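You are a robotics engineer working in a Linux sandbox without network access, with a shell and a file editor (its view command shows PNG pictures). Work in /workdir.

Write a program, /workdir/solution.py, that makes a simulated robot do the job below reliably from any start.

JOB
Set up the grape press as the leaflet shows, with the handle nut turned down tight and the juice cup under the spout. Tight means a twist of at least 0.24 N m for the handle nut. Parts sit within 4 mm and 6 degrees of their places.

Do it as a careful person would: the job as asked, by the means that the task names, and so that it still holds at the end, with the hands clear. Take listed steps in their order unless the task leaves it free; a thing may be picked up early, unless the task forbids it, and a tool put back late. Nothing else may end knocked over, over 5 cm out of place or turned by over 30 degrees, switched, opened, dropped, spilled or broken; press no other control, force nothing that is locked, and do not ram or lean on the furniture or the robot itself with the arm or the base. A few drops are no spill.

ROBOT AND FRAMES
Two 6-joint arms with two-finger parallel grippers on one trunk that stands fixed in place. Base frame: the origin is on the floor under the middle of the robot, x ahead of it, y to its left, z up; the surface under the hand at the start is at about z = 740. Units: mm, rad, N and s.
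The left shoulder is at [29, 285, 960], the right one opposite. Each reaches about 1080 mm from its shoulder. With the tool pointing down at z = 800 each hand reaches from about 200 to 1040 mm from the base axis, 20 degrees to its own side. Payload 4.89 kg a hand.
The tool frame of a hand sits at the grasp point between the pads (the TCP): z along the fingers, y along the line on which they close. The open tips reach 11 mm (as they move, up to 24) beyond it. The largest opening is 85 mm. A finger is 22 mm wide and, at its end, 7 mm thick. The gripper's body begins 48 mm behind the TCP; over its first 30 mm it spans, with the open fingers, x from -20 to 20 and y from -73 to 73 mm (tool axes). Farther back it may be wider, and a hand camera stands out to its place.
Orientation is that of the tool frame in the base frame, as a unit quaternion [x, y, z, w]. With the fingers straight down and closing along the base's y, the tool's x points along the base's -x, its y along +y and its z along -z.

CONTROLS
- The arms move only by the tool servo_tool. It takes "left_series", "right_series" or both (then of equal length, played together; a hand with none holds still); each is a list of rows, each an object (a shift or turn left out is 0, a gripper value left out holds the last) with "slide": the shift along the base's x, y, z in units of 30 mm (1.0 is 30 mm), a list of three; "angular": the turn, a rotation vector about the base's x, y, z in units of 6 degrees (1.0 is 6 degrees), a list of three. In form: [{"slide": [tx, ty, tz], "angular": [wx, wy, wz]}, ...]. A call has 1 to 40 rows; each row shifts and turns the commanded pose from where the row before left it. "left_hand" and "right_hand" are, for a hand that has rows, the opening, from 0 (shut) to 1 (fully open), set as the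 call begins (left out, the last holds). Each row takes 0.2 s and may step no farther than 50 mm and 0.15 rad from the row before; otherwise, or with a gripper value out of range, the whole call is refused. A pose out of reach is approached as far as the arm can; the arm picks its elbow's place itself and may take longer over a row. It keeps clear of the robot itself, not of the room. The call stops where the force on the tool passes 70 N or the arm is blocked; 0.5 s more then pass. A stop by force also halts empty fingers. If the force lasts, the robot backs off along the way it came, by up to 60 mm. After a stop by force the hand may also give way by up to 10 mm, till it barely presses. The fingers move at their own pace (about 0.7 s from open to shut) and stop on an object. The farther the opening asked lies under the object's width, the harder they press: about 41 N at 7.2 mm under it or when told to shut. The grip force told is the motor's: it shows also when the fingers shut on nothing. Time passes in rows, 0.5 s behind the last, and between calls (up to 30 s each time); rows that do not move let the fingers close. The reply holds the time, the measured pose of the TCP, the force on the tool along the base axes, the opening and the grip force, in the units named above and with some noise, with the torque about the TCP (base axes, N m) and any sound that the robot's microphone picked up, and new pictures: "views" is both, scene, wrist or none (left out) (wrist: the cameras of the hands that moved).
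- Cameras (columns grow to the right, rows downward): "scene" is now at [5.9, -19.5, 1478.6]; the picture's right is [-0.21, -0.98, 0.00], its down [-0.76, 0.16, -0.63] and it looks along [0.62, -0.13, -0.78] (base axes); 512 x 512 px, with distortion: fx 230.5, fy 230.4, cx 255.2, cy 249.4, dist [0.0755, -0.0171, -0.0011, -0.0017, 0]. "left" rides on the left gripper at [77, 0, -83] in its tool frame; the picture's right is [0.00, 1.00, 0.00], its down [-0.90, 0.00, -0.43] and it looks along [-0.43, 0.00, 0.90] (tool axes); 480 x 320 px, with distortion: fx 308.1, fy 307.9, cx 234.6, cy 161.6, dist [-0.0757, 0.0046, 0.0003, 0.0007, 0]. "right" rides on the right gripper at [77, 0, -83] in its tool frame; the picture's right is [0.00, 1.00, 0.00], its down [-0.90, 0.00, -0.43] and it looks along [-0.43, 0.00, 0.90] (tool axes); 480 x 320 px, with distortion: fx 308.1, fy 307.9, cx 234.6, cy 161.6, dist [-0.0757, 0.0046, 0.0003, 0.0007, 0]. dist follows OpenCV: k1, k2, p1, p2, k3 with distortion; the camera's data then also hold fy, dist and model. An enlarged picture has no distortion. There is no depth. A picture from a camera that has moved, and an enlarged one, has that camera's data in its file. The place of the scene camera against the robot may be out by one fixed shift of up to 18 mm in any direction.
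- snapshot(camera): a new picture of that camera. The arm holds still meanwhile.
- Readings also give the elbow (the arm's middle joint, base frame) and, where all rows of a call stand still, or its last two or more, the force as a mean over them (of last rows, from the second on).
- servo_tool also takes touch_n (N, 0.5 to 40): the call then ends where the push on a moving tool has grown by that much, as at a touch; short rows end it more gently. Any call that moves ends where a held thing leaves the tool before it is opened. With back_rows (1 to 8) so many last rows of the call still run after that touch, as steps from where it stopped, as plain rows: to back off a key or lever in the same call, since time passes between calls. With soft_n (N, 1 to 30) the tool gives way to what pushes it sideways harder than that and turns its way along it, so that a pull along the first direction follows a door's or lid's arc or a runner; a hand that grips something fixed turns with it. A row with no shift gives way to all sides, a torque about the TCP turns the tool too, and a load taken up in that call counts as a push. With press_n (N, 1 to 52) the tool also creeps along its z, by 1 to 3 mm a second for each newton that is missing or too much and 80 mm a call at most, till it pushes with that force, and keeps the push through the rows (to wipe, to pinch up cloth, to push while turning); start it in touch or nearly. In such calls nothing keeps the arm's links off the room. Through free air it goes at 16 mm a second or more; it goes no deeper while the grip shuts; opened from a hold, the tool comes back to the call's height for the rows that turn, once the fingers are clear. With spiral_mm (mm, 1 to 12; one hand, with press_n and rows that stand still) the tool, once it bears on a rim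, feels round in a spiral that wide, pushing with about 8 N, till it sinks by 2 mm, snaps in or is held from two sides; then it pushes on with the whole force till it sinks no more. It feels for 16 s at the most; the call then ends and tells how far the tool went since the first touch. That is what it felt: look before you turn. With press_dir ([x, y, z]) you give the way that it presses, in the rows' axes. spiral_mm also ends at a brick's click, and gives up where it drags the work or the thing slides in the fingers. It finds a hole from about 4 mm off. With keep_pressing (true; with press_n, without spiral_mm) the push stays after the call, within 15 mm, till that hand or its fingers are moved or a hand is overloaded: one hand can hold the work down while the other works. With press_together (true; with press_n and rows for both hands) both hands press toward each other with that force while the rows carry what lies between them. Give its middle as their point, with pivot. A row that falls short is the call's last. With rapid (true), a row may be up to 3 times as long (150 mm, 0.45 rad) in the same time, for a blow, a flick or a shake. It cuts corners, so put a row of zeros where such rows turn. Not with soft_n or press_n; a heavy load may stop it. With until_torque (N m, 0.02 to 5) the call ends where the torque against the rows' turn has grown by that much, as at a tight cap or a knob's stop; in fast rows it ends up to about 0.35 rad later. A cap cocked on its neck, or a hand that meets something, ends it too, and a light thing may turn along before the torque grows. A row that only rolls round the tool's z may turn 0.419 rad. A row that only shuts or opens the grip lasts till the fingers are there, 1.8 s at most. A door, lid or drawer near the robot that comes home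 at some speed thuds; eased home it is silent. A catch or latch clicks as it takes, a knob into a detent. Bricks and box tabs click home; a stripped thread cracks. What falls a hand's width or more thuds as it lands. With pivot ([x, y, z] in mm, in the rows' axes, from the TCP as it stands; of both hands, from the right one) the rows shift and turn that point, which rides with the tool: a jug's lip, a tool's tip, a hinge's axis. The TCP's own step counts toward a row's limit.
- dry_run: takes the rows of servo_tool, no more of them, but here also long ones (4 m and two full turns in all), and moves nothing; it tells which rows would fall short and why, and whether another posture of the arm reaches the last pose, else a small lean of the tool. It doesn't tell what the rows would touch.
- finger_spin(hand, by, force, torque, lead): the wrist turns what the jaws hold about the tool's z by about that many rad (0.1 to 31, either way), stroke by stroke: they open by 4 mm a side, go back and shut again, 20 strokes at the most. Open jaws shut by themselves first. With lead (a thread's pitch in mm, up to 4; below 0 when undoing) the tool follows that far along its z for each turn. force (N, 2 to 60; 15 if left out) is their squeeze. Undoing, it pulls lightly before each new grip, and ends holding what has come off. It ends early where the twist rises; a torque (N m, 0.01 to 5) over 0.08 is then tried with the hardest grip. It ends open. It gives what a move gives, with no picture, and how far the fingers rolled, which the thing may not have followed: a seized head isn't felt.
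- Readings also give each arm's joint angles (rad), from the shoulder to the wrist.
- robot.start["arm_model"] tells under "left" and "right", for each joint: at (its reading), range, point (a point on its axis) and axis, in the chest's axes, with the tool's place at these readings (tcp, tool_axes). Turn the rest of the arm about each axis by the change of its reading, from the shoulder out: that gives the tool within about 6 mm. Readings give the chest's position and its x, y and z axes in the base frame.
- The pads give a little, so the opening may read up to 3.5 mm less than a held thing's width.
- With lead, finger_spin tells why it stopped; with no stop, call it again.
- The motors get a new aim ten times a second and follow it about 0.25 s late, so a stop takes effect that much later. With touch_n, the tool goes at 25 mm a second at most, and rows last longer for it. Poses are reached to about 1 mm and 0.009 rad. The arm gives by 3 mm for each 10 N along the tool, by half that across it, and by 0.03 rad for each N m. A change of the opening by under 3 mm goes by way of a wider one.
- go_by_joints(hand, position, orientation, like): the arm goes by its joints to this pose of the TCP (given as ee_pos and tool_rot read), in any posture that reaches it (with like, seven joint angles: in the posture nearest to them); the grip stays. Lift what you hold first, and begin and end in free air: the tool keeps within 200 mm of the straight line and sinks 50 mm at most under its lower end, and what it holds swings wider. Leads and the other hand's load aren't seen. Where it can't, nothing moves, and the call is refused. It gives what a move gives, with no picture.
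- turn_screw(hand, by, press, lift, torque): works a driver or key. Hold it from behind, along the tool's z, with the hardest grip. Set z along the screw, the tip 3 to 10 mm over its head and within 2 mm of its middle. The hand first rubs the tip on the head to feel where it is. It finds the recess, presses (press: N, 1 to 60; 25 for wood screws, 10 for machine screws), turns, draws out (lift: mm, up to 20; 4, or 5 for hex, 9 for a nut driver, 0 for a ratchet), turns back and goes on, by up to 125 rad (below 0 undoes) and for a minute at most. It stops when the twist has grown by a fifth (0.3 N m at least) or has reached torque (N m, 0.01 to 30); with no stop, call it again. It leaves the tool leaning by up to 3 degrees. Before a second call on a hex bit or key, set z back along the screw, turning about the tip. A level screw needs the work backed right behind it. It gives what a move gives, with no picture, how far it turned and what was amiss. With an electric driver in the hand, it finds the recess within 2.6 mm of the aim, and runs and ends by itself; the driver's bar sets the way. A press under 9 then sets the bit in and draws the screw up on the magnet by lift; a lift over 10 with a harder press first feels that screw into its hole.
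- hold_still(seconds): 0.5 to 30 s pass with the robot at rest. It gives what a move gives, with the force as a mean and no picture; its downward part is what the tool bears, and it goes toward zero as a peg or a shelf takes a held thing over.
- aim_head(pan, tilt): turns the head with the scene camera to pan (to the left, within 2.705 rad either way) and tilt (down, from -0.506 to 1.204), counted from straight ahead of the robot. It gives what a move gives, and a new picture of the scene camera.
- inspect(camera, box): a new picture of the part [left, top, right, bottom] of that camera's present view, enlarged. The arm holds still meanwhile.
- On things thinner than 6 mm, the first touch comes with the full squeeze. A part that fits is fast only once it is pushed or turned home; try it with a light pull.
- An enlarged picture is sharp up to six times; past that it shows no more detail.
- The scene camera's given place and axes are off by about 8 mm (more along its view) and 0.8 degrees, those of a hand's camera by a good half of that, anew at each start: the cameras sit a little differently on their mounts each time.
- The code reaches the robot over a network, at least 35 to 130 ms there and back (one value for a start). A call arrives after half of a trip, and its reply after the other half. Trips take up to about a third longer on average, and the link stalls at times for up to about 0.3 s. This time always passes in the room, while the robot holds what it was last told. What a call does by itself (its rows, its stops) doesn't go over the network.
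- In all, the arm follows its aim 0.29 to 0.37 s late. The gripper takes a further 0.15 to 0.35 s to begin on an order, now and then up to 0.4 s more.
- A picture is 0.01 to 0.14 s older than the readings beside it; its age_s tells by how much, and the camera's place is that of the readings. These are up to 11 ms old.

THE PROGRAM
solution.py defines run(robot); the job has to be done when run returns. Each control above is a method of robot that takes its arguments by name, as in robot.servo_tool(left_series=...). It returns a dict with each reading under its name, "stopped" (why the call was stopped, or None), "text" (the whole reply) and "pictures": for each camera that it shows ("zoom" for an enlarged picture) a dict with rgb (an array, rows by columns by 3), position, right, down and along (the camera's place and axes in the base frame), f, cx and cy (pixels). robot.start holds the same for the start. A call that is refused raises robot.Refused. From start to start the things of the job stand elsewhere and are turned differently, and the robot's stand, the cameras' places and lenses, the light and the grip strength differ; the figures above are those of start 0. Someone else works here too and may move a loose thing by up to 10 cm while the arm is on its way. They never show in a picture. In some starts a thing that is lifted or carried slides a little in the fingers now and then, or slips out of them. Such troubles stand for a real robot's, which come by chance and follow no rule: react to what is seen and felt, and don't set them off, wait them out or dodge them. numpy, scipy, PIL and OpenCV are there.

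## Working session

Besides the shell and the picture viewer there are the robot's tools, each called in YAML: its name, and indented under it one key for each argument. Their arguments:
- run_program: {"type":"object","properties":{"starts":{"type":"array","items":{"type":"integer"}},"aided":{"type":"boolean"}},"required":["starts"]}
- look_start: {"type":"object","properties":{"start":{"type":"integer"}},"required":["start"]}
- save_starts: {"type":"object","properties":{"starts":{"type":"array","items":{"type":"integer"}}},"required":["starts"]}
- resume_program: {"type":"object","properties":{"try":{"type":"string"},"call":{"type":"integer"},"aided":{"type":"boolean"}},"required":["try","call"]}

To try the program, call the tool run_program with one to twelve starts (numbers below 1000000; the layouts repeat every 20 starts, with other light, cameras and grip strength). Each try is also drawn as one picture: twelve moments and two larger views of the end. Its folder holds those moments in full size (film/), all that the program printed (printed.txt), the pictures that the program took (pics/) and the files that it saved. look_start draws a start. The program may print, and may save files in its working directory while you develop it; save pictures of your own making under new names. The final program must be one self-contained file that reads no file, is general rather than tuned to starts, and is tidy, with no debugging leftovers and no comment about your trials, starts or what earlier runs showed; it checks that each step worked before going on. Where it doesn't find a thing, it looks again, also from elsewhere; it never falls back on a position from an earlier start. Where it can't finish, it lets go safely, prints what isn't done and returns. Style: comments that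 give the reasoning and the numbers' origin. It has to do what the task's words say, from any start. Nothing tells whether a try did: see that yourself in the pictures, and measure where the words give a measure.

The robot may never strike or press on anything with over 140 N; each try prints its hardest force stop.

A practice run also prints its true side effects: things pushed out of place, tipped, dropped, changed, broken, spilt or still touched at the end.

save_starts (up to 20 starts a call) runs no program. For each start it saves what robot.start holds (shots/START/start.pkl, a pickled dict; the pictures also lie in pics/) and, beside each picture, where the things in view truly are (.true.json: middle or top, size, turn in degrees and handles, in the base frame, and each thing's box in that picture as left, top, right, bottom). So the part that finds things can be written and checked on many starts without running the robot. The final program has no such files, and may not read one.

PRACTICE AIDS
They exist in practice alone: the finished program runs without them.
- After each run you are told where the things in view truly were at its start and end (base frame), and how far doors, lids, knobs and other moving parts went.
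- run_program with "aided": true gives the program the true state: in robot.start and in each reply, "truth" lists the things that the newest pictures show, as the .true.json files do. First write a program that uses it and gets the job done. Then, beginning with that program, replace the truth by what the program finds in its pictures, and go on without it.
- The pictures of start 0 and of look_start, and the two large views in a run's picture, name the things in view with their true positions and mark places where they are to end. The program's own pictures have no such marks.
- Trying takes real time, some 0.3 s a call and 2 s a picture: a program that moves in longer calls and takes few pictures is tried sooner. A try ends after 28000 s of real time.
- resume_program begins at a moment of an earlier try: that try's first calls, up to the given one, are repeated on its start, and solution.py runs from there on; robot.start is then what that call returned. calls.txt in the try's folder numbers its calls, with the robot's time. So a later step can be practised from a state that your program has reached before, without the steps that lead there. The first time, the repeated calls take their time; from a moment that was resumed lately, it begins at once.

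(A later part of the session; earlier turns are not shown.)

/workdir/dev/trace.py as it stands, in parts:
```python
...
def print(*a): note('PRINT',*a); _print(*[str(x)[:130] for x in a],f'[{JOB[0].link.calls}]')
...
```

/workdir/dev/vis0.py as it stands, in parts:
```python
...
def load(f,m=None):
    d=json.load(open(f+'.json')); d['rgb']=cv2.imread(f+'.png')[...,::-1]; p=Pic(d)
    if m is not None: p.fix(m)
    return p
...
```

```bash
cd /workdir && python - <<'E'
import pickle
s=pickle.load(open('shots/15/start.pkl','rb'))
print([ (j['range']) for j in s['arm_model']['right']['joints']] if 'joints' in s['arm_model']['right'] else s['arm_model']['right'])
E
cat > solution.py <<'E'
def run(robot):
    def show(r): print(r['clock'],r['stopped'],r['right_ee_pos'],r['right_joint angles'],'|',[l for l in r['text'].splitlines() if not l.startswith(('left_','right_','clock','chest','head'))])
    rows=[{"slide":[14.2/30,-8.9/30,-11.6/30]}]*3+[{"slide":[0,0,0]}]*2
    print(robot.dry_run(right_series=rows+[{"slide":[0,0,-55/30]}])['text'][:400])
    show(robot.servo_tool(right_series=rows))
    show(robot.servo_tool(right_series=[{"slide":[0,0,-5/30]}]*11,touch_n=6))
E
```

```text
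{'at': [0.10786, -0.06266, 0.0, 1.65789, 1.59523, 1.5708, 0.10786], 'range': [[-2.96706, 2.96706], [-1.65806, 1.95477], [0.0, 0.0], [0.03491, 2.86234], [-1.15192, 4.76475], [-2.96706, 2.96706], [-3.05433, 3.05433]], 'point': [[60.0, -420.0, 0.0], [45.1, -282.8, 0.0], [45.1, -282.8, 0.0], [32.8, -415.9, 424.2], [422.4, -373.7, 414.6], [408.7, -247.5, 414.6], [508.1, -236.7, 314.6]], 'axis': [[0.0, 0.0, 1.0], [-0.1076, 0.9942, 0.0], [0.0, 0.0, 0.0], [-0.1076, 0.9942, 0.0], [0.1076, -0.9942, 0.0], [-0.9942, -0.1076, 0.0], [0.0, 0.0, -1.0]], 'slides': [False, False, False, False, False, False, False], 'tcp': [508.1, -236.7, 172.5], 'tool_axes': [[-1.0, 0.0, 0.0], [0.0, 1.0, 0.0], [0.0, 0.0, -1.0]]}
```

resume_program:
  try: "027_start15"
  call: 307

```text
start 15: the program ran to its end; ended at 1245 s after 3 calls; force stops 0; side effects: gp nut on the floor; picture: runs/029_start15/film.png
truly, at the start (base frame, mm): strainer disc middle [453.0, 158.0, 752.0], turned 91.0 degrees; pressing plate middle [477.0, -335.0, 771.0], turned 104.0 degrees; oak spacer middle [430.0, 53.0, 755.0], turned 103.0 degrees; oak spacer middle [510.0, 50.0, 755.0], turned 100.0 degrees; thrust washer middle [423.0, -116.0, 744.0], turned -75.0 degrees; oak stave middle [568.0, 173.0, 801.0], turned -173.0 degrees; oak stave middle [607.0, 178.0, 801.0], turned -173.0 degrees; oak stave middle [647.0, 183.0, 801.0], turned -173.0 degrees; oak stave middle [687.0, 188.0, 801.0], turned -173.0 degrees; oak stave middle [726.0, 193.0, 801.0], turned -173.0 degrees; oak stave middle [574.0, 121.0, 801.0], turned -173.0 degrees; oak stave middle [614.0, 126.0, 801.0], turned -173.0 degrees; oak stave middle [654.0, 131.0, 801.0], turned -173.0 degrees; oak stave middle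 [693.0, 136.0, 801.0], turned -173.0 degrees; oak stave middle [733.0, 141.0, 801.0], turned -173.0 degrees; basket hoop middle [679.0, -301.0, 751.0], turned 74.0 degrees
truly, at the end (base frame, mm): strainer disc middle [453.0, 158.0, 752.0], turned 91.0 degrees; pressing plate middle [464.0, -396.0, 771.0], turned -118.0 degrees; oak spacer middle [430.0, 53.0, 755.0], turned 103.0 degrees; oak spacer middle [510.0, 50.0, 755.0], turned 100.0 degrees; thrust washer middle [423.0, -116.0, 744.0], turned -75.0 degrees; oak stave middle [567.0, 174.0, 801.0], turned -172.0 degrees; oak stave middle [608.0, 178.0, 801.0], turned -173.0 degrees; oak stave middle [647.0, 183.0, 801.0], turned -173.0 degrees; oak stave middle [687.0, 188.0, 801.0], turned -173.0 degrees; oak stave middle [727.0, 193.0, 801.0], turned -173.0 degrees; oak stave middle [574.0, 122.0, 801.0], turned -173.0 degrees; oak stave middle [614.0, 127.0, 801.0], turned -173.0 degrees; oak stave middle [654.0, 132.0, 801.0], turned -173.0 degrees; oak stave middle [693.0, 137.0, 801.0], turned -173.0 degrees; oak stave middle [733.0, 142.0, 801.0], turned -173.0 degrees; basket hoop middle [679.0, -301.0, 751.0], turned 74.0 degrees
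every row is in reach
1241.7 None [455.3, -391.6, 847.9] [-0.147, 0.225, 0.0, 2.717, 3.529, 1.772, 0.295] | ["right joints allow a turn about the tool's z of: [2.618, -3.316]", 'stops so far: 1']
1244.7 None [454.6, -393.2, 794.0] [-0.154, 0.536, 0.0, 2.724, 3.848, 1.766, 0.29] | ["right joints allow a turn about the tool's z of: [2.618, -3.316]", 'stops so far: 1']
```

```bash
cd /workdir && ls && wc -l src/*.py dev/*.py && ls runs 2>/dev/null | tail -8
```

```text
dev
pics
runs
shots
solution.py
src
start0
tmp
trace.txt
    81 src/10_geom.py
   266 src/20_pic.py
   240 src/30_parts.py
    88 src/32_lying.py
    78 src/35_room.py
   265 src/40_arm.py
   199 src/50_survey.py
   524 src/60_job.py
    13 src/70_run.py
    40 dev/base0.py
    40 dev/collect.py
    14 dev/data.py
     8 dev/dropdata.py
    34 dev/drops.py
     6 dev/fakejob.py
    53 dev/fallen_proto.py
    15 dev/kin.py
     8 dev/leaf.py
    35 dev/lib.py
    13 dev/mont.py
    32 dev/sabotage.py
    19 dev/show.py
    95 dev/trace.py
    76 dev/vis0.py
  2242 total
025_start45
025_start53
025_start73
026_start2
027_start12
027_start15
028_start15
029_start15
```

```bash
cd /workdir && cat src/40_arm.py
```

```text
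# ---------------------------------------------------------------- the arms

STILL = (np.zeros(3), np.zeros(3))
PAD_GIVE = 4.5      # a held thing may read 3.5 mm too narrow, and its size is known to 1 mm
CAMERA_AXES = rot(0, CAMERA_TILT) @ rot(90)


class Hold:
    """How a part sits in a hand. It is upright when the tool has this lean and roll; then its
    own frame lies at offset (ahead, left, up) from the TCP, turned by spin from the heading."""

    def __init__(self, kind, width, lean, offset, roll=0.0, spin=0.0):
        self.kind, self.width, self.lean, self.roll, self.spin = kind, width, lean, roll, spin
        self.offset = np.array(offset, float)

    def seen_at(self, pose, place, R):
        """The hold in which the part has this place and these axes at this tool pose."""
        to_hand = rot(*pose[3:]).T
        x, y, z = to_hand @ R[:, 2]
        lean, roll = np.degrees([np.arcsin(x), np.arctan2(y, z)])
        offset = rot(0, lean, roll) @ to_hand @ (place - pose[:3])
        return Hold(self.kind, self.width, lean, offset, roll, self.spin)

    def tool(self, place, heading):
        """The tool pose that has the part upright at this place."""
        return np.r_[place - rot(heading) @ self.offset, heading, self.lean, self.roll]

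    def part(self, pose):
        """The part's place and axes at this tool pose."""
        R = rot(*pose[3:]) @ rot(0, self.lean, self.roll).T
        return pose[:3] + R @ self.offset, R @ rot(self.spin)

    def point(self):
        """The part's place in the tool frame."""
        return (rot(0, self.lean, self.roll) @ DOWN).T @ self.offset


class Hand:
    """One arm: its pose, its reach, its moves and its camera."""

    def __init__(self, link, name):
        self.link, self.name = link, name
        self.side = 1 if name == "left" else -1
        self.mount, self.cast = np.zeros(6), None
        self.room = self.foot = self.hold = None    # foot: the room's, as this hand measures it
        start = link.reply
        # The pose reading lies a constant millimetre or so off the frame of the camera's places.
        self.bias = np.zeros(3)
        now = self.pose()
        self.bias = start["pictures"][name]["position"] - now[:3] - axes(now) @ CAMERA

    # Link lengths from robot.start["arm_model"].
    SHOULDER, UPPER, FORE, OFFSET, WRIST, TOOL = (60.0, 420.0, 960.0), 425.0, 392.0, 127.0, 100.0, 242.0

    def read(self, what):
        return self.link.reply[f"{self.name}_{what}"]

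    def pose(self):
        R = Rotation.from_quat(self.read("tool_rot")).as_matrix()
        return self.pose_of(self.read("ee_pos") + self.bias, R)

    def pose_of(self, tcp, R):
        pose, middle = np.r_[tcp, angles(R)], self.azimuth(tcp)
        pose[3] = middle + wrap(pose[3] - middle)       # the wrist cannot pass the far side
        return pose

    def shoulder(self):
        return np.array(self.SHOULDER) * (1, self.side, 1)

    def azimuth(self, point):
        """The heading of the arm's plane when the wrist is over that point."""
        out = point[:3] - self.shoulder()
        return bearing(out) + self.side * np.degrees(
            np.arcsin(min(1.0, self.OFFSET / np.hypot(*out[:2]))))

    def links(self, pose):
        """The reach to spare at this pose, and points along the wrist and the forearm."""
        z = axes(pose)[:, 2]
        wrist = pose[:3] - self.TOOL * z
        ahead = way(self.azimuth(wrist))
        across = np.cross(UP, ahead)
        knuckle = wrist - self.WRIST * unit(np.cross(z, across))
        end = knuckle + self.side * self.OFFSET * across
        span = np.linalg.norm(end - self.shoulder())
        bend = np.arccos(np.clip((self.FORE ** 2 + span ** 2 - self.UPPER ** 2)
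                                 / (2 * self.FORE * span), -1, 1))
        back = unit(self.shoulder() - end)
        forearm = np.cos(bend) * back + np.sin(bend) * np.cross(across, back)
        points = [wrist, knuckle, (knuckle + end) / 2, end, end + 90 * forearm, end + 180 * forearm]
        return self.UPPER + self.FORE - span, np.array(points)

    def spare(self, pose):
        return self.links(pose)[0]

    def balls(self, pose, opening):
        """Balls that fill the gripper and the wrist (58 mm round its axes) at this pose."""
        tool, arm = gripper_balls(opening), self.links(pose)[1]
        return np.vstack([np.c_[tool[:, :3] @ axes(pose).T + pose[:3], tool[:, 3]],
                          np.c_[arm, np.full(len(arm), 58.0)]])

    def reaches(self, pose, spare=6.0):
        # The last joint turns 175 degrees either way from the arm's plane.
        return self.spare(pose) > spare and abs(pose[3] - self.azimuth(pose)) < 160

    def drawn_in(self, pose):
        """The pose, up to 20 mm nearer to the shoulder if the arm would be at full stretch."""
        pull = np.clip(1.1 * (8 - self.spare(pose)), 0, 20)
        return np.r_[pose[:3] - pull * way(self.azimuth(pose)), pose[3:]]

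    def travel(self, goal, opening=None):
        """Goes to the goal by the shortest route that is in reach and keeps clear of the room."""
        start, room, hold = self.pose(), self.room, self.hold
        width = hold.width if hold else max(self.read("width"), opening or 0)
        solids, hull = room.solids(), hold.kind.hull() if hold else None
        spare = min(6.0, self.spare(start) - 2)

        def gap(pose, headroom=0.0):
            if not self.reaches(pose, spare):
                return -np.inf
            balls = self.balls(pose, width)
            if hold:
                place, R = hold.part(pose)
                balls = np.vstack([balls, np.c_[hull @ R.T + place, np.zeros(len(hull))]])
            lowest = (balls[:, 2] - balls[:, 3]).min() - room.foot[2]
            return min(room.clearance(balls, solids), lowest - headroom)

        # Level legs keep 12 mm off what is known and 80 mm over the table, for what is not;
        # upright legs may stay as close as their ends are.
        headroom = 68.0 if apart(start, goal) > 60 else 0.0
        close = [min(gap(end) - 1, 5.0) for end in (start, goal)]
        routes = [[start, start, goal, goal]]
        for z in np.r_[start[2], goal[2], np.arange(min(start[2], goal[2]) + 25, TABLE + 480, 25)]:
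            up, over = (self.drawn_in(raised(end, z - end[2])) for end in (start, goal))
            routes.append([start, up, over, goal])
            routes += [[start, up, np.r_[(room.foot + 150 * way(a))[:2], z, turned], over, goal]
                       for a in range(0, 360, 45) for turned in (goal[3:], (start + goal)[3:] / 2)]
        routes.sort(key=lambda route: np.linalg.norm(np.diff(route, axis=0)[:, :3], axis=1).sum())
        for route in routes:
            if (all(gap(pose, headroom) > 12 for pose in route[1:-1])
                    and all(gap(pose, headroom) > 12 for pose in steps(route[1:-1], 15, 6))
                    and all(gap(pose) > least for leg, least in zip((route[:2], route[-2:]), close)
                            for pose in steps(leg, 10, 6))):
                return self.must(self.move(*route[1:], step=30 if hold else 45, opening=opening))
        raise Trouble(f"the {self.name} arm has no clear way to {np.round(goal[:3])}")

    def servo(self, rows, opening=None, **options):
        """Plays rows of (shift in mm, turn in degrees); gives why it stopped, or None."""
        series = [{"slide": [float(v) / 30 for v in shift], "angular": [float(v) / 6 for v in turn]}
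                  for shift, turn in rows]
        if opening is not None:
            options[f"{self.name}_hand"] = float(np.clip(opening / 85, 0, 1))
        for i in range(0, len(series), 40):
            reply = self.link.call("servo_tool", **{f"{self.name}_series": series[i:i + 40]},
                                   **options)
            if self.hold and self.read("width") < self.hold.width - PAD_GIVE:
                raise Trouble("the fingers have closed on less than they held")
            if reply["stopped"]:
                return reply["stopped"]
        return None

    def move(self, *poses, step=40.0, **options):
        """Goes through the poses on straight lines, and lets the arm come to rest."""
        rows = []
        for leg in zip([self.pose(), *poses], poses):
            path = steps(leg, step, 7.0)
            if np.abs(leg[1] - leg[0]).max() > 0.01:
                # The arm lags by a row and a half; a still row keeps it from cutting the corner.
                rows += [(b[:3] - a[:3], turn_between(a, b)) for a, b in zip(path, path[1:])] + [STILL]
        return self.servo(rows + [STILL], **options)

    def settle(self, goal, point=np.zeros(3), within=0.5):
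        """Corrects the pose till that point of the tool is where the goal has it.

        A move lands about 1 mm and half a degree off, so smaller turns are not worth making."""
        for _ in range(5):
            now = self.pose()
            turn = turn_between(now, goal)
            miss = goal[:3] + axes(goal) @ point - now[:3] - axes(now) @ point
            if np.linalg.norm(turn) > 0.8:
                self.move(goal)
            elif np.hypot(*miss[:2]) > within or abs(miss[2]) > 2 * within:
                self.servo([(0.8 * miss, np.zeros(3)), STILL])
            else:
                return

    def shift(self, by, step=20.0, **options):
        count = max(1, int(np.ceil(np.linalg.norm(by) / step)))
        return self.servo([(np.asarray(by) / count, np.zeros(3))] * count + [STILL], **options)

    def must(self, stopped):
        if stopped:
            raise Trouble(f"the {self.name} arm was stopped: {stopped}")

    def look(self, points=None):
        """A picture; with points, enlarged on the part of the view that holds them."""
        pose, box = self.pose(), None
        if points is not None:
            view = dict(self.link.start["pictures"][self.name],
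                        position=pose[:3] + axes(pose) @ CAMERA)
            view["right"], view["down"], view["along"] = (axes(pose) @ CAMERA_AXES).T
            box = zoom_box(Picture(view, self.mount), points)
        pic = Picture(self.link.picture(self.name, box), self.mount, self.cast)
        pic.balls = self.balls(pose, self.read("width"))
        return pic

    def grip(self, opening):
        """Sets the opening; the fingers take up to 1.4 s to start and to get there."""
        self.servo([STILL] * 4, opening=opening)
        return self.read("width")


def turn_between(a, b):
    return Rotation.from_matrix(axes(b) @ axes(a).T).as_rotvec(degrees=True)


def steps(poses, length, angle):
    """The poses with more put between them, at most that length and angle apart."""
    path = [poses[0]]
    for a, b in zip(poses, poses[1:]):
        count = int(np.ceil(max(np.linalg.norm(b[:3] - a[:3]) / length,
                                np.linalg.norm(b[3:] - a[3:]) / angle, 1)))
        path += [a + (b - a) * (i + 1) / count for i in range(count)]
    return path


def zoom_box(pic, points):
    """The box with the picture's shape round these points; None if it would hardly enlarge."""
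    size = np.array(pic.rgb.shape[1::-1], float)
    uv = np.clip(pic.project(points), 0, size)
    share = max(((uv.max(0) - uv.min(0) + 8) / size).max(), 1 / 5)
    if share > 0.85:
        return None
    corner = np.clip((uv.max(0) + uv.min(0) - share * size) / 2, 0, size * (1 - share))
    return [int(v) for v in (*corner, *(corner + share * size))]


def view_pose(target, distance, heading, slant):
    """The tool pose whose camera looks at the target, slant degrees off the vertical."""
    pose = np.array([0, 0, 0, heading, slant - CAMERA_TILT, 0.0])
    R = axes(pose)
    pose[:3] = target - distance * (R @ CAMERA_AXES)[:, 2] - R @ CAMERA
    return pose


class Link:
    """The robot, with its newest readings."""

    def __init__(self, robot):
        self.robot, self.start, self.reply = robot, robot.start, robot.start

    def call(self, control, **arguments):
        try:
            reply = getattr(self.robot, control)(**arguments)
        except self.robot.Refused as refusal:
            raise Trouble(f"{control} was refused: {refusal}") from refusal
        if "left_ee_pos" in reply:
            self.reply = reply
        return reply

    def picture(self, camera, box=None):
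        if box is None:
            return self.call("snapshot", camera=camera)["pictures"][camera]
        return self.call("inspect", camera=camera, box=box)["pictures"]["zoom"]
```

```bash
cd /workdir && sed -n 1,420p src/60_job.py
```

```text
# ---------------------------------------------------------------- the job

# The spindle rises through a part while it is lowered, so the hand leans out of its way, the
# more the deeper the part goes. The offsets put the pads' middle on the part's axis (on the
# hoop's rim) and leave about 2 mm under the finger tips.
GRIPS = {STRAINER: Hold(STRAINER, 24, 43, (9, 0, -30)), PLATE: Hold(PLATE, 26, 41, (9, 0, -54)),
         SPACER: Hold(SPACER, 48, 32, (8, 0, -28)), WASHER: Hold(WASHER, 36, 6, (2, 0, -24.5)),
         NUT: Hold(NUT, 30, 8, (2, 0, -28)), STAVE: Hold(STAVE, 10, 36, (7, 0, -112)),
         HOOP: Hold(HOOP, 18, 36, (7, 61, -32)), CUP: Hold(CUP, 52, 36, (8, 0, -36))}

# Each level is the top of the part below; the nut hangs on the thread 10 mm over its seat.
PLATE_SEAT, SPACER_SEATS, WASHER_SEAT, NUT_SEAT, THREAD = 84, (146, 176), 206, 214, 224
HOOP_SEAT = FLOOR + STAVE_L - 20        # its groove is 20 mm deep
CUP_R = SPOUT_R + 2.5                   # the spout's mouth ends just short of the cup's middle
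TIGHT = 0.55                            # N m: the task's 0.24 and six times the reading's noise

# Rounded edges guide a part in from 1.5 mm off, and each move lands up to 1 mm off by chance:
# so the middle is tried twice, and then these places (ahead, left) round it.
PROBES = [(0, 0), (0, 0), (2, 0), (-2, 0), (0, 1.5), (0, -1.5), (4, 0), (-4, 0)]
TRIES = 10
ROOM = 13                               # of opening round a lying part, which is seen to 3 mm
FLATTEST = (-62, 45)                    # leans at which wrist and camera still clear the table


class Seat:
    """Where a part belongs: at offset from the press's foot.

    It is brought in rise mm higher, and meets what guides it mouth mm over the seat."""

    def __init__(self, kind, offset, mouth, rise, headings=range(0, 360, 10)):
        self.kind, self.offset, self.mouth, self.rise = kind, offset, mouth, rise
        self.headings = headings


def on_spindle(kind, level):
    return Seat(kind, level * UP, TIP - level, TIP + 16 - level)


def socket(angle):
    """A stave comes in over those that stand, where the camera also sees all of it."""
    return Seat(STAVE, SOCKET_R * way(angle) + FLOOR * UP, RING - FLOOR, STAVE_L + 15,
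                (angle + 90, angle - 90))


def pinches(kind):
    """Holds with the pads at their usual place, at each lean that the part's shape allows.

    A stave can also be taken by its narrow sides, and farther from its end."""
    usual = GRIPS[kind]
    sides, depths, most = [(usual.width, 0)], [0], 85
    if kind is STAVE:
        sides, depths, most = sides + [(STAVE_W, 90)], [0, 20, 40], 75
    for (width, spin), depth, lean in product(sides, depths, range(-most, most + 1, 10)):
        # The pads' middle lies 13 mm beyond the TCP.
        offset = usual.offset + depth * UP + 13 * (rot(0, usual.lean) - rot(0, lean)) @ UP
        hold, balls = Hold(kind, width, lean, offset, spin=spin), gripper_balls(width + ROOM)
        pose, solids = hold.tool(np.zeros(3), 0), Sighting(kind, np.zeros(3), spin).solids()
        if all((gaps((balls[:, :3] - back * UP) @ axes(pose).T + pose[:3], solids)
                > balls[:, 3]).all() for back in (0, 15, 30)):
            yield hold


def resting(hold):
    """The hold to aim by when a part is set down: its lowest point counts as its place.

    Where the tool cannot lie flat enough, the part is left tipped by up to 40 degrees and falls
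    onto its base. A stave has to be upright, but its slot holds it high over the table."""
    lean = hold.lean if hold.kind is STAVE else np.clip(hold.lean, *FLATTEST)
    tip = rot(0, lean - hold.lean)
    lowest = ((hold.kind.hull() + hold.offset) @ tip[2]).min()
    return Hold(hold.kind, hold.width, lean, [*(tip @ hold.offset)[:2], lowest], hold.roll)


class Job(Scout):
    def __init__(self, robot):
        super().__init__(robot)
        self.todo = ["strainer", "pressing plate", "staves", "hoop", "spacers", "washer",
                     "handle nut", "cup"]
        self.origin = None      # the part that was last reached for, as it stood
        self.missing = {}       # for each lost part, as it last stood: where to look for it
        self.fresh = False      # whether the last of those is yet to be looked for
        self.shunned = []       # (part, heading) where the hand met something unknown

    # -------------------------------------------------------- picking

    def best_heading(self, hand, grip, place, headings, opening, rise, without=()):
        """Of these headings, the one with most room for the hand, and its merit in mm."""
        solids, best = self.room.solids(without), (-np.inf, None)
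        middle = hand.azimuth(place)
        for heading in middle + wrap(np.array(headings) - middle):
            pose = grip.tool(place, heading)
            if abs(heading - middle) > 135 or not hand.reaches(raised(pose, rise)):
                continue
            balls = hand.balls(pose, opening)
            if self.room.clearance(balls, solids) < -0.5:
                continue
            # Room round the gripper's body and reach to spare count up to a point, and a
            # straight wrist settles the rest.
            body = balls[np.linalg.norm(balls[:, :3] - pose[:3], axis=1) > 45]
            merit = (min(self.room.clearance(body, solids), 25) - abs(heading - middle) / 15
                     + min(hand.spare(raised(pose, rise)), 100) / 5)
            best = max(best, (merit, heading), key=lambda option: option[0])
        return best

    def pick_plan(self, hand, thing):
        """The merit, heading and opening for picking this part; a wide opening forgives more."""
        grip, period = GRIPS[thing.kind], thing.kind.period
        bad = [heading for part, heading in self.shunned if part is thing and not period]
        headings = [heading for heading in thing.yaw + np.arange(0, 360, period or 10)
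                    if all(abs(wrap(heading - other)) > 35 for other in bad)]
        for opening in grip.width + np.array([14] if thing.kind is STAVE else [26, 12]):
            merit, heading = self.best_heading(hand, grip, thing.place, headings, opening, 75,
                                               [thing])
            if heading is not None:
                break
        return merit, heading, opening

    def put_plan(self, hand, grip, seat, wider=12):
        """The merit and heading for putting a part in its seat."""
        return self.best_heading(hand, grip, hand.foot + seat.offset, seat.headings,
                                 grip.width + wider, seat.rise)

    def waiting(self, kind):
        """The loose parts of this kind, nearest first: it hides the others from the camera."""
        return sorted((thing for thing in self.loose if thing.kind is kind),
                      key=lambda thing: thing.place[0])

    def fetch(self, seat):
        """Lifts a part for this seat with the hand that does both ends of the trip best."""
        # Where a lost part cannot be had at once, taking its fellows away first may lay it open.
        if self.missing and (self.fresh or not self.waiting(seat.kind)):
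            self.regain()
        for thing in self.waiting(seat.kind):
            merits = [min(self.pick_plan(hand, thing)[0],
                          self.put_plan(hand, GRIPS[seat.kind], seat)[0]) + 5 * (hand is self.busy)
                      for hand in self.hands]
            if max(merits) > -np.inf:
                hand = self.hands[np.argmax(merits)]
                self.grasp(hand, thing)
                return hand.must(hand.shift(30 * UP, step=10))
        self.shunned = []
        raise Trouble("no hand has room to take it there")

    def grasp(self, hand, thing):
        """Measures the part from close by, comes down round it by feel and shuts the fingers."""
        kind, grip = thing.kind, GRIPS[thing.kind]
        _, heading, opening = self.pick_plan(hand, thing)
        if heading is None:
            raise Trouble("the hand has no room round it")
        self.origin = thing
        self.use(hand)
        # A leaning hand stands back, so that the fingers hide none of the part.
        back = (kind.radius + 5) * way(heading) * (grip.lean > 0)
        hand.travel(grip.tool(thing.place + 70 * UP - back, heading), opening)
        pic = hand.look(thing.hull(5))
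        seen = refine(pic, kind, np.r_[thing.place[:2], standing_level(hand, kind)], thing.yaw, 4)
        seen = refine(pic, kind, seen.place, seen.yaw, 2)
        if seen.quality < 0.3:      # the bare table's grain matches a tenth of the edges
            self.remove(thing)
            self.miss(thing.place)
            raise Trouble("it is not where it was seen")
        thing.place, thing.yaw = seen.place, seen.yaw
        if kind.period:
            heading += wrap(seen.yaw - heading, kind.period)
        goal = grip.tool(seen.place, heading)
        if hand.move(raised(goal, 55), step=20) or hand.move(goal, step=5, touch_n=6):
            self.shunned.append((thing, heading))
            raise Trouble(f"the hand met something {hand.pose()[2] - goal[2]:.0f} mm over it")
        hand.settle(goal, grip.point())
        self.remove(thing)
        self.shut(hand, grip, seen.place, np.eye(3), opening)

    def shut(self, hand, grip, place, R, opening):
        """Shuts the fingers on a part that has this place and these axes."""
        width = hand.grip(0)
        if not -PAD_GIVE < width - grip.width < 2:
            self.miss(place)
            hand.grip(opening)
            raise Trouble(f"the fingers shut to {width:.0f} mm, not to {grip.width} mm")
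        hand.hold = grip.seen_at(hand.pose(), place, R)
        hand.hold.offset[1], hand.hold.roll = grip.offset[1], 0.0       # the pads centre it

    def release(self, hand, wider=12):
        hold, hand.hold = hand.hold, None
        hand.grip(hold.width + wider)

    # -------------------------------------------------------- parts that get away

    def miss(self, near):
        self.missing[self.origin], self.fresh = near, True

    def left_at(self, place):
        """Notes that the part has left the fingers there."""
        if self.origin.kind is STAVE and apart(place, self.origin.place) < 15:
            # It has likely gone into its slot; the next reach for it will tell.
            self.missing.pop(self.origin, None)
            self.add(self.origin)
        else:
            self.miss(place)

    def rest_plan(self, hand, hold):
        """The merit, heading and seat for putting the part back where it last stood."""
        origin, seat = self.origin, Seat(hold.kind, self.origin.place - hand.foot, 0, 25)
        if hold.kind is STAVE:
            seat = Seat(STAVE, seat.offset, RACK_TOP - RACK_FLOOR, 25,
                        origin.yaw + hold.spin + np.array([0, 180]))
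        elif hold.kind.period:
            seat.headings = origin.yaw + np.array([0, 180])
        return *self.put_plan(hand, resting(hold), seat, 6), seat

    def set_down(self, hand):
        """Puts the held part back where it last stood, or else down where it is."""
        _, heading, seat = self.rest_plan(hand, hand.hold)
        if heading is not None:
            with suppress(Trouble):
                hand.travel(resting(hand.hold).tool(self.origin.place + seat.rise * UP, heading))
                if seat.mouth:
                    self.lower(hand, seat, heading)
        hand.shift((self.room.foot[2] - hand.pose()[2]) * UP, step=4, touch_n=8)
        self.left_at(hand.hold.part(hand.pose())[0])
        self.release(hand, 6 if seat.mouth else 16)
        hand.shift(35 * UP, step=10)

    def pinch_plans(self, hand, kind, place, R):
        """Ways to take a lying part so that it can be stood up.

        Each is a merit, the hold, the part's frame for it, and the tool's way in."""
        frames, solids = [(place, R)], self.room.solids()
        if kind in EITHER_END_UP:
            frames.append((place + kind.height * R[:, 2], R @ rot(0, 0, 180)))
        for hold in pinches(kind):
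            merit = self.rest_plan(hand, hold)[0] - abs(hold.lean - np.clip(hold.lean, *FLATTEST))
            for (place, R), turn in product(frames, range(0, 360, kind.period or 15)):
                frame = R @ rot(turn - hold.spin)
                tool = frame @ rot(0, hold.lean)
                if merit == -np.inf or tilt(tool) > 60:
                    continue
                pose = hand.pose_of(place - frame @ hold.offset, tool @ DOWN)
                # What lies flat is taken by the fingers' corners, just off the table.
                balls = hand.balls(pose, hold.width)
                lift = max(0, hand.foot[2] + 2.5 - balls[balls[:, 3] == 1, 2].min())
                pose = raised(pose, lift)
                back = np.r_[pose[:3] + 70 * tool[:, 2], pose[3:]]
                path = [raised(back, 100), back, pose]
                if not all(hand.reaches(one, 15) for one in path):
                    continue
                room = [self.room.clearance(hand.balls(one, hold.width + ROOM), solids)
                        for one in steps(path, 15, 90)]
                if min(room) > 0:
                    yield (merit + min(room[-4], 25) - lift - tilt(tool) / 3
                           - abs(pose[3] - hand.azimuth(pose)) / 15, hold, (place, R), path)

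    def stand_up(self, seer, place, R):
        """Takes a part that does not stand as it should, and puts it back where it last stood."""
        plans = [(*plan, hand) for hand in self.hands for plan in
                 self.pinch_plans(hand, self.origin.kind, place + hand.foot - seer.foot, R)]
        if not plans:
            raise Lost(f"no hand can take the {self.origin.kind.name} as it lies")
        _, hold, frame, (over, back, goal), hand = max(plans, key=lambda plan: plan[0])
        self.use(hand)
        hand.travel(over, hold.width + ROOM)
        self.miss(place)
        if hand.move(back, goal, step=5, touch_n=6):
            raise Trouble("the hand met something on its way to where it lies")
        hand.settle(goal)
        self.shut(hand, hold, *frame, hold.width + ROOM)
        # Going out the way it came also draws the part from under the pan.
        hand.move(raised(goal, 8), raised(back, 8), step=5, touch_n=15)
        self.set_down(hand)

    def regain(self):
        """Looks for the part that was lost last, and makes it a waiting part again."""
        self.origin, near = list(self.missing.items())[-1]
        kind, self.fresh = self.origin.kind, False
        hand, place, R = self.search(kind, near)
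        # The search is good to 3 degrees and 3 mm.
        if tilt(R) > 5 or abs(place[2] - standing_level(hand, kind)) > 4:
            self.stand_up(hand, place, R)
            raise Trouble(f"it lay at {tilt(R):.0f} degrees, and has been put back")
        del self.missing[self.origin]
        self.add(Sighting(kind, np.r_[place[:2], standing_level(hand, kind)], bearing(R[:, 0])))

    # -------------------------------------------------------- fitting

    def check_hold(self, hand):
        """Measures the part in the fingers, and gives the share of its edges that show."""
        hold, pose = hand.hold, hand.pose()
        seen, turned, share = locate_held(hand.look(), hold.kind, *GRIPS[hold.kind].part(pose),
                                          pose[:3])
        place, R = hold.part(pose)
        # Changes under 2 mm and 2 degrees are no more than the fit's own error.
        if share > SURE_ENLARGED and (np.linalg.norm(seen - place) > 2 or tilt(R.T @ turned) > 2):
            hand.hold = hold.seen_at(pose, seen, turned)
        return share

    def lower(self, hand, seat, heading):
        """Brings the held part into its seat by feel, and gives its height over the seat."""
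        hold, place, over = hand.hold, hand.foot + seat.offset, seat.mouth + 4

        def height():
            return hold.part(hand.pose())[0][2] - place[2]

        # Dragging a part over a rim would turn it in the fingers, so it is lifted in between.
        for ahead, left in PROBES:
            goal = hold.tool(place + rot(heading) @ (ahead, left, over), heading)
            if not hand.move(goal, step=5, touch_n=8):
                hand.settle(goal, hold.point())
                hand.shift((seat.mouth - 13 - over) * UP, step=2.5, touch_n=10)
            if height() < seat.mouth - 10:
                break
            hand.shift(5 * UP)
            over = height()
        else:
            raise Trouble(f"it bears on something {over - 5:.0f} mm over its seat")
        # The arm gives by 3 mm for 10 N, so aiming 5 mm too deep presses the part home.
        for _ in range(3):
            hand.shift(-(height() + 5) * UP, step=4, touch_n=12)
            if height() < 3:
                break
        return height()

    def put(self, hand, seat):
        _, heading = self.put_plan(hand, hand.hold, seat)
        if heading is not None:
            hand.travel(hand.hold.tool(hand.foot + seat.offset + seat.rise * UP, heading))
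        # A stave that does not show well is still tried, as feeling for a socket does no harm.
        if heading is None or self.check_hold(hand) < 0.35 and seat.kind is not STAVE:
            self.set_down(hand)
            raise Trouble("it sits askew in the fingers")
        height = self.lower(hand, seat, heading)
        if seat.kind is HOOP:
            # Its far side can rest on a stave while the near side is home.
            self.check_hold(hand)
            place, R = hand.hold.part(hand.pose())
            height = place[2] - hand.foot[2] - HOOP_SEAT
            if tilt(R) > 4:
                raise Trouble(f"it lies {tilt(R):.0f} degrees askew on the staves")
        # A part that is on the spindle falls the last bit by itself.
        if not -8 < height < (4 if seat.kind in (STAVE, HOOP) else 10):
            raise Trouble(f"it stops {height:.0f} mm over its seat")
        self.release(hand)
        self.room.things.append(Sighting(seat.kind, self.room.foot + seat.offset, heading))
        hand.shift(32 * UP, step=10)

    def sight(self, hand, kind, offset, slant=35):
        """Looks for a part at this offset from the press's foot, from up to three sides."""
        place = hand.foot + offset
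        for turn in (0, 40, -40):
            self.view(hand, place + kind.height * UP, 300, turn, slant)
            seen = self.look_closely(hand, Sighting(kind, place, 0))
            if seen and seen.quality > POSSIBLE:
                return seen
        return None

    def recover(self, seat, start_over):
        """Frees the hand after trouble. Tells whether the part has fallen into its seat."""
        hand = self.busy
        hold, hand.hold = hand.hold, None
        width = hand.grip(0) if hold else 0
        place = hold.part(hand.pose())[0] if hold else None
        hand.shift(30 * UP, step=5, touch_n=15)
        if width > 3:
            start_over |= width < hold.width - PAD_GIVE
            hand.hold, hold.width = hold, width
            if start_over:
                self.set_down(hand)
        elif hold:
            if apart(place, hand.foot + seat.offset) < 15:
                seen = self.sight(hand, seat.kind, seat.offset)
                if seen and apart(seen.place, hand.foot + seat.offset) < 3:
                    self.room.things.append(seen)
                    return True
            self.left_at(place)
        return False

    def install(self, seat, put=None):
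        """Fetches a part and fits it, and tries again where a check fails."""
        for attempt in range(TRIES):
            try:
                if not self.busy.hold:
                    self.fetch(seat)
                return (put or self.put)(self.busy, seat)
            except Trouble as trouble:
                if isinstance(trouble, Lost) and not self.waiting(seat.kind):
                    raise
                print(f"{seat.kind.name}: {trouble}")
            with suppress(Trouble):
                if self.recover(seat, start_over=attempt % 3 == 2):
                    return None
        raise Trouble(f"{TRIES} tries with the {seat.kind.name} failed")

    # -------------------------------------------------------- the nut and the cup

    def screw_down(self, hand, yaw):
        """Turns the nut by half turns till it holds the twist; gives the twist that was read."""
        # The grip takes in the hub at any height on the thread; the open tips clear the handle.
        low, high = (hand.foot + (NUT_SEAT + dz) * UP for dz in (29, 60))
        middle = hand.azimuth(hand.foot)
        # Over a far press the arm is at full stretch, so it draws back a little as it rises.
        high = hand.drawn_in(np.r_[high, middle, 0, 0])[:3]
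        # The thread's 10 mm at a pitch of 1.5 are 14 half turns.
        for stroke in range(24):
            # A stroke ends 70 degrees past the wrist's middle, which leaves 80 for tightening.
            heading = middle + 60 + wrap(yaw - middle - 60, 180)
            goal = np.r_[low, heading, 0, 0]
            if stroke:
                hand.must(hand.move(np.r_[high, yaw, 0, 0], np.r_[high, heading, 0, 0]))
            else:
                hand.travel(np.r_[high, heading, 0, 0], 52)
            hand.must(hand.move(goal, step=5, touch_n=8))
            hand.settle(goal)
            if not -PAD_GIVE < hand.grip(0) - GRIPS[NUT].width < 2:
                raise Trouble(f"the fingers shut to {hand.read('width'):.0f} mm on its hub")
            rows = int(np.ceil((heading - middle + 70) / 15))
            turn = (np.zeros(3), (middle - 70 - heading) / rows * UP)
            # Quick rows stop late, so they only go till the twist begins to rise.
            if hand.servo([turn] * rows + [STILL], press_n=4, until_torque=0.15):
                # Should the hub slip, the handle comes to bear on a finger after 30 degrees.
```

```bash
cd /workdir && sed -n 420,530p src/60_job.py; cat src/70_run.py; cat src/50_survey.py
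```

```text
                # Should the hub slip, the handle comes to bear on a finger after 30 degrees.
                for _ in range(20):
                    hand.must(hand.servo([(np.zeros(3), -2 * UP)] * 2 + [STILL] * 3))
                    if hand.read("ft_torque")[2] > TIGHT:
                        return hand.read("ft_torque")[2]
            yaw = hand.pose()[3]
            hand.grip(52)
        raise Trouble("it turns without getting tight")

    def tighten(self):
        hand, nut = self.nearest_hand(self.room.foot), self.room.things[-1]
        for _ in range(3):
            try:
                seen = self.sight(hand, NUT, (NUT_SEAT + THREAD) / 2 * UP, 20)
                if not seen:
                    raise Trouble("it does not show on the spindle")
                nut.yaw = seen.yaw
                try:
                    twist = self.screw_down(hand, nut.yaw)
                finally:
                    nut.yaw = hand.pose()[3]
                    hand.grip(52)
                    hand.move(hand.drawn_in(raised(hand.pose(), 30)), step=10)
                # Seen at 45 degrees, a nut that is too high seems as far off the spindle.
                seen = self.sight(hand, NUT, NUT_SEAT * UP, 45)
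                if not seen or apart(seen.place, hand.foot) > 3.5:
                    raise Trouble("it does not show down on the washer")
                nut.place, nut.yaw = seen.place, seen.yaw
                return print(f"The handle nut holds {twist:.2f} N m.")
            except Trouble as trouble:
                print(f"handle nut: {trouble}")
        raise Trouble("the handle nut could not be tightened")

    def slide_cup(self, hand, place):
        """Takes the cup from where it stands to that place, 3 mm over the table."""
        heading, out = hand.pose()[3], way(hand.pose()[3] + 180)
        hand.shift(-22 * UP, step=2, touch_n=5)
        # Where the cup touches, it stands on the table, however far it has slid in the fingers.
        place = np.r_[place[:2], hand.hold.part(hand.pose())[0][2] + 4]
        hand.shift(4 * UP)
        goal = hand.hold.tool(place, heading)
        if hand.move(goal, step=4, touch_n=5):
            hand.shift(45 * out, step=5)
            raise Trouble("it met something on its way under the spout")
        hand.settle(goal, hand.hold.point())
        hand.shift(-10 * UP, step=2, touch_n=5)
        self.release(hand, 18)
        hand.shift(35 * out, step=10)
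        hand.shift(40 * UP)

    def put_cup(self, hand, seat):
        """The spout hangs 10 mm over the cup's rim, so the cup comes in from the front."""
        _, heading = self.put_plan(hand, hand.hold, seat)
        if heading is None:
            raise Trouble("the hand has no room under the spout")
        place = hand.foot + seat.offset
        hand.travel(hand.hold.tool(place + 45 * way(self.room.spout) + 14 * UP, heading))
        for _ in range(4):
            self.slide_cup(hand, place)
            cup = Sighting(CUP, place, 0)
            self.add(cup)
            seen = self.sight(hand, CUP, seat.offset)
            if not seen:
                self.remove(cup)
                self.miss(place)
                raise Trouble("it does not show under the spout")
            # The picture is good to 1 mm, so 2.5 keeps within the task's 4.
            if apart(seen.place, place) < 2.5:
                return
            print(f"juice cup: it stands {apart(seen.place, place):.1f} mm off")
            cup.place = seen.place
            self.grasp(hand, cup)
        self.release(hand, 18)
        raise Trouble("it does not stay in its place")

    # -------------------------------------------------------- the leaflet's steps

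    def work(self):
        self.find_press()
        self.survey([STRAINER, PLATE, RACK, HOOP, SPACER, SPACER, WASHER, NUT, CUP])
        stave_hand = self.find_staves()
        # The sockets that the hand by the rack finds hardest come first, while there is room.
        sockets = sorted((socket(self.room.spout + a) for a in range(18, 360, 36)),
                         key=lambda seat: self.put_plan(stave_hand, GRIPS[STAVE], seat)[0])
        for seats in ([on_spindle(STRAINER, FLOOR)], [on_spindle(PLATE, PLATE_SEAT)], sockets,
                      [Seat(HOOP, HOOP_SEAT * UP, 20, TIP + 16 - HOOP_SEAT)],
                      [on_spindle(SPACER, level) for level in SPACER_SEATS],
                      [on_spindle(WASHER, WASHER_SEAT)]):
            for seat in seats:
                self.install(seat)
            self.todo.pop(0)
        self.install(on_spindle(NUT, THREAD))
        self.tighten()
        self.todo.pop(0)
        self.install(Seat(CUP, CUP_R * way(self.room.spout), 0, 60, [self.room.spout + 180]),
                     self.put_cup)
        self.todo.pop(0)

    def leave(self):
        """Sets down whatever is still held and takes the hand away."""
        hand = self.busy
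        if hand and hand.hold:
            self.set_down(hand)
        if hand:
            self.park(hand)


def run(robot):
    job = Job(robot)
    try:
        job.work()
        print("The press is set up.")
    except Trouble as trouble:
        print(f"Stopped: {trouble}. Not done: {', '.join(job.todo)}.")
    try:
        job.leave()
    except Trouble as trouble:
        print(f"The hand could not be taken away: {trouble}.")


# ---------------------------------------------------------------- finding things

# A sighting's quality is the share of a part's edges and colour that show. A look-alike has up
# to half of them in a wide picture, and less in an enlarged one, where edges are told apart.
SURE, SURE_ENLARGED, POSSIBLE = 0.7, 0.55, 0.4


class Scout:
    """Both hands, and what their cameras have found out about the room."""

    def __init__(self, robot):
        self.link = Link(robot)
        self.hands = [Hand(self.link, "left"), Hand(self.link, "right")]
        self.busy = self.room = None
        self.loose = []         # the parts that wait to be fitted

    def add(self, thing):
        self.loose.append(thing)
        self.room.things.append(thing)

    def remove(self, thing):
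        self.loose.remove(thing)
        self.room.things.remove(thing)

    def nearest_hand(self, place):
        return min(self.hands, key=lambda hand: apart(hand.shoulder(), place))

    def park(self, hand):
        """Takes the hand high up to its own side, out of the head camera's view of the table."""
        goal = np.array([420, hand.side * 520, TABLE + 360, 0, 0, 0.0])
        if hand.room:
            hand.travel(goal)
        else:
            hand.must(hand.move(raised(hand.pose(), max(0, goal[2] - hand.pose()[2])), goal))

    def use(self, hand):
        """Only one hand is at the press at a time."""
        if self.busy not in (None, hand):
            self.park(self.busy)
        self.busy = hand

    def view(self, hand, target, distance, turn=0.0, slant=20.0):
        """Brings the camera to look at the target; a flatter view takes less reach."""
        heading = hand.azimuth(target) + turn
        while hand.spare(view_pose(target, distance, heading, slant)) < 25 and slant < 70:
            slant += 3
        self.use(hand)
        hand.travel(view_pose(target, distance, heading, slant), 85)

    def measure_press(self, hand, near):
        """Views the socket ring from several sides, which also calibrates the hand's camera.

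        Views from far and near tell a shift of the camera from a turn."""
        pics, rings, half = [], [], 60
        for turn, slant, distance in ((0, 25, 370), (65, 45, 330), (0, 58, 330), (0, 55, 215),
                                      (-65, 45, 330), (-20, 25, 450)):
            if distance < 300 and not rings:
                break       # it is not safe to go near a thing that has not been measured
            self.view(hand, near, distance, turn, slant)
            pic = hand.look(circle(RING_OUT + half / 2 + 5, 0).points + near)
            ring = find_ring(pic, near, half)
            if ring is not None:
                pics.append(pic)
                rings.append(ring)
                near, half = np.r_[ring[:2], TABLE + RING], 15
        if len(rings) < 3:
            raise Trouble(f"the socket ring showed in only {len(rings)} views")
        hand.mount, ring, miss = calibrate(pics, rings)
        if miss > 1.0:
            raise Trouble(f"the views of the socket ring differ by {miss:.1f} pixels")
        hand.foot = np.r_[ring[:2], ring[2] - RING]
        hand.cast = hand.look().cast        # the last view has much bare table in it
        return ring

    def pans(self):
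        """Places where the head camera sees a pan; the head turns when those are used up."""
        for pan in (None, 0.0, -0.5, 0.5):
            for hand in self.hands:
                self.park(hand)
            if pan is not None:
                self.link.call("aim_head", pan=pan, tilt=0.75)
            yield from pan_candidates(Picture(self.link.picture("scene")))

    def find_press(self):
        for near in self.pans():
            self.room = self.hands[0].room = self.hands[1].room = Room(near)
            try:
                left = self.measure_press(self.hands[0], near)
                self.room.foot = self.hands[0].foot
                right = self.measure_press(self.hands[1], left[:3])
                break
            except Trouble as trouble:
                print(f"Press: {trouble}; looking again.")
        else:
            raise Trouble("the press was not found")
        self.room.foot = np.mean([hand.foot for hand in self.hands], 0)
        # The sockets give the yaw up to a tenth of a turn; the spout and three feet settle it.
        yaw = left[3] + wrap(right[3] - left[3], 36) / 2
        pic = self.busy.look()
        marks = np.vstack([line((100, 0, 62), (SPOUT_R, 0, 60), 6).points]
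                          + [[105 * way(a) + 4 * UP] * 2 for a in (60, 180, 300)])
        self.room.spout = max(yaw + np.arange(0, 360, 36),
                              key=lambda a: pic.share_of("red", marks @ rot(a).T + self.room.foot))

    def look_closely(self, hand, guess):
        """Finds the part within 25 mm of the guess in an enlarged picture, or gives None."""
        kind = guess.kind
        top = Map(hand.look(guess.hull(15)), guess.place, kind.radius + 25,
                  max(0.5, kind.radius / 80))
        return next(iter(find(top, kind, guess.place[2], 1)), None)

    def sweep(self, near=None):
        """Looks down near that place and then over all the table; gives hands and their maps."""
        # A view covers some 600 by 350 mm beside the fingers; these overlap round the press.
        targets = [self.room.foot + (dx, dy, 0) for dx, dy in (
            (-150, -130), (30, -180), (-150, 130), (10, 270), (-150, -300), (-150, 300))]
        if near is not None:
            targets.insert(0, np.r_[near[:2], self.room.foot[2]])
        for turn, target in product((0, 45, -45), targets):
            hand = self.hands[int(target[1] < self.room.foot[1])]
            try:
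                self.view(hand, target, 450, turn - hand.azimuth(target))
            except Trouble as trouble:
                print(f"Survey: {trouble}; looking from elsewhere.")
                continue
            yield hand, Map(hand.look(), target, 330, 1.5)

    def strangers(self, hand, top, kind):
        """What looks like a standing part of this kind on the map, and is not known yet."""
        count = 3 + sum(thing.kind is kind for thing in self.room.things)
        for seen in find(top, kind, standing_level(hand, kind), count):
            if seen.quality > POSSIBLE and all(apart(seen.place, thing.place) > 15
                                               for thing in self.room.things):
                yield seen

    def survey(self, kinds):
        """Finds a standing part for each of these kinds."""
        for hand, top in self.sweep():
            for kind in dict.fromkeys(kinds):
                for seen in self.strangers(hand, top, kind):
                    if kind in kinds and seen.quality < SURE:
                        seen = self.look_closely(hand, seen)
                    if kind in kinds and seen and seen.quality > SURE_ENLARGED:
                        kinds.remove(kind)
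                        self.add(seen)
            if not kinds:
                return
        raise Trouble("not found: " + ", ".join(kind.name for kind in kinds))

    def leads(self, kind, near):
        """Places where the middle of a part that was lost near there may be, likely ones first."""
        below = [np.r_[near[:2], self.room.foot[2] + 45]]
        if apart(near, self.room.foot) < PAN_R:
            below += [below[0] + 85 * UP, below[0] + 160 * UP]      # it may lie on the press
        for hand, top in self.sweep(near):
            if kind is not STAVE:       # any corner of the rack looks like one stave's end
                yield from (seen.place + kind.height / 2 * UP
                            for seen in self.strangers(hand, top, kind))
            patches = self.room.stray_patches(top.pic, kind, top.xy.mean((0, 1)))
            yield from sorted(patches, key=lambda patch: apart(patch, near))[:3]
            yield from below

    def search(self, kind, near):
        """Finds a lost part however it lies. Gives the hand that saw it, its place and axes."""
        others = [one for thing in self.room.things if thing.kind is kind for one in thing.solids()]
        box = (kind.size + 35) * np.vstack([np.eye(3), -np.eye(3)])
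        tried = []
        for lead in self.leads(kind, near):
            if len(tried) == 20 or any(np.linalg.norm(lead - other) < 30 for other in tried):
                continue
            tried.append(lead)
            hand, pics = self.nearest_hand(lead), []
            with suppress(Trouble):
                for turn, slant in ((0, 12), (60, 33), (-60, 33)):
                    self.view(hand, lead, 330, turn, slant)
                    pics.append(hand.look(lead + box))
                quality, place, R = find_lying(pics, kind, lead, hand.foot[2], others)
                if quality > SURE:
                    return hand, place, R
        raise Lost(f"the {kind.name} was not found again")

    def find_staves(self):
        """Looks straight at the rack: seen in part, it can be mistaken by one row of slots."""
        rack = next(thing for thing in self.loose if thing.kind is RACK)
        hand = self.nearest_hand(rack.place)
        self.view(hand, rack.place + 60 * UP, 430)
        again = find(Map(hand.look(), rack.place, 190, 1.5), RACK, hand.foot[2])
        if again and again[0].quality > SURE_ENLARGED:
            rack.place, rack.yaw = again[0].place, again[0].yaw
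        for x, y in RACK_SLOTS:
            self.add(Sighting(STAVE, rack.place + rot(rack.yaw) @ (x, y, RACK_FLOOR), rack.yaw))
        return hand


def standing_level(hand, kind):
    """The height of a waiting part's underside, as this hand measures heights."""
    return hand.foot[2] + (RACK_FLOOR if kind is STAVE else 0.0)
```

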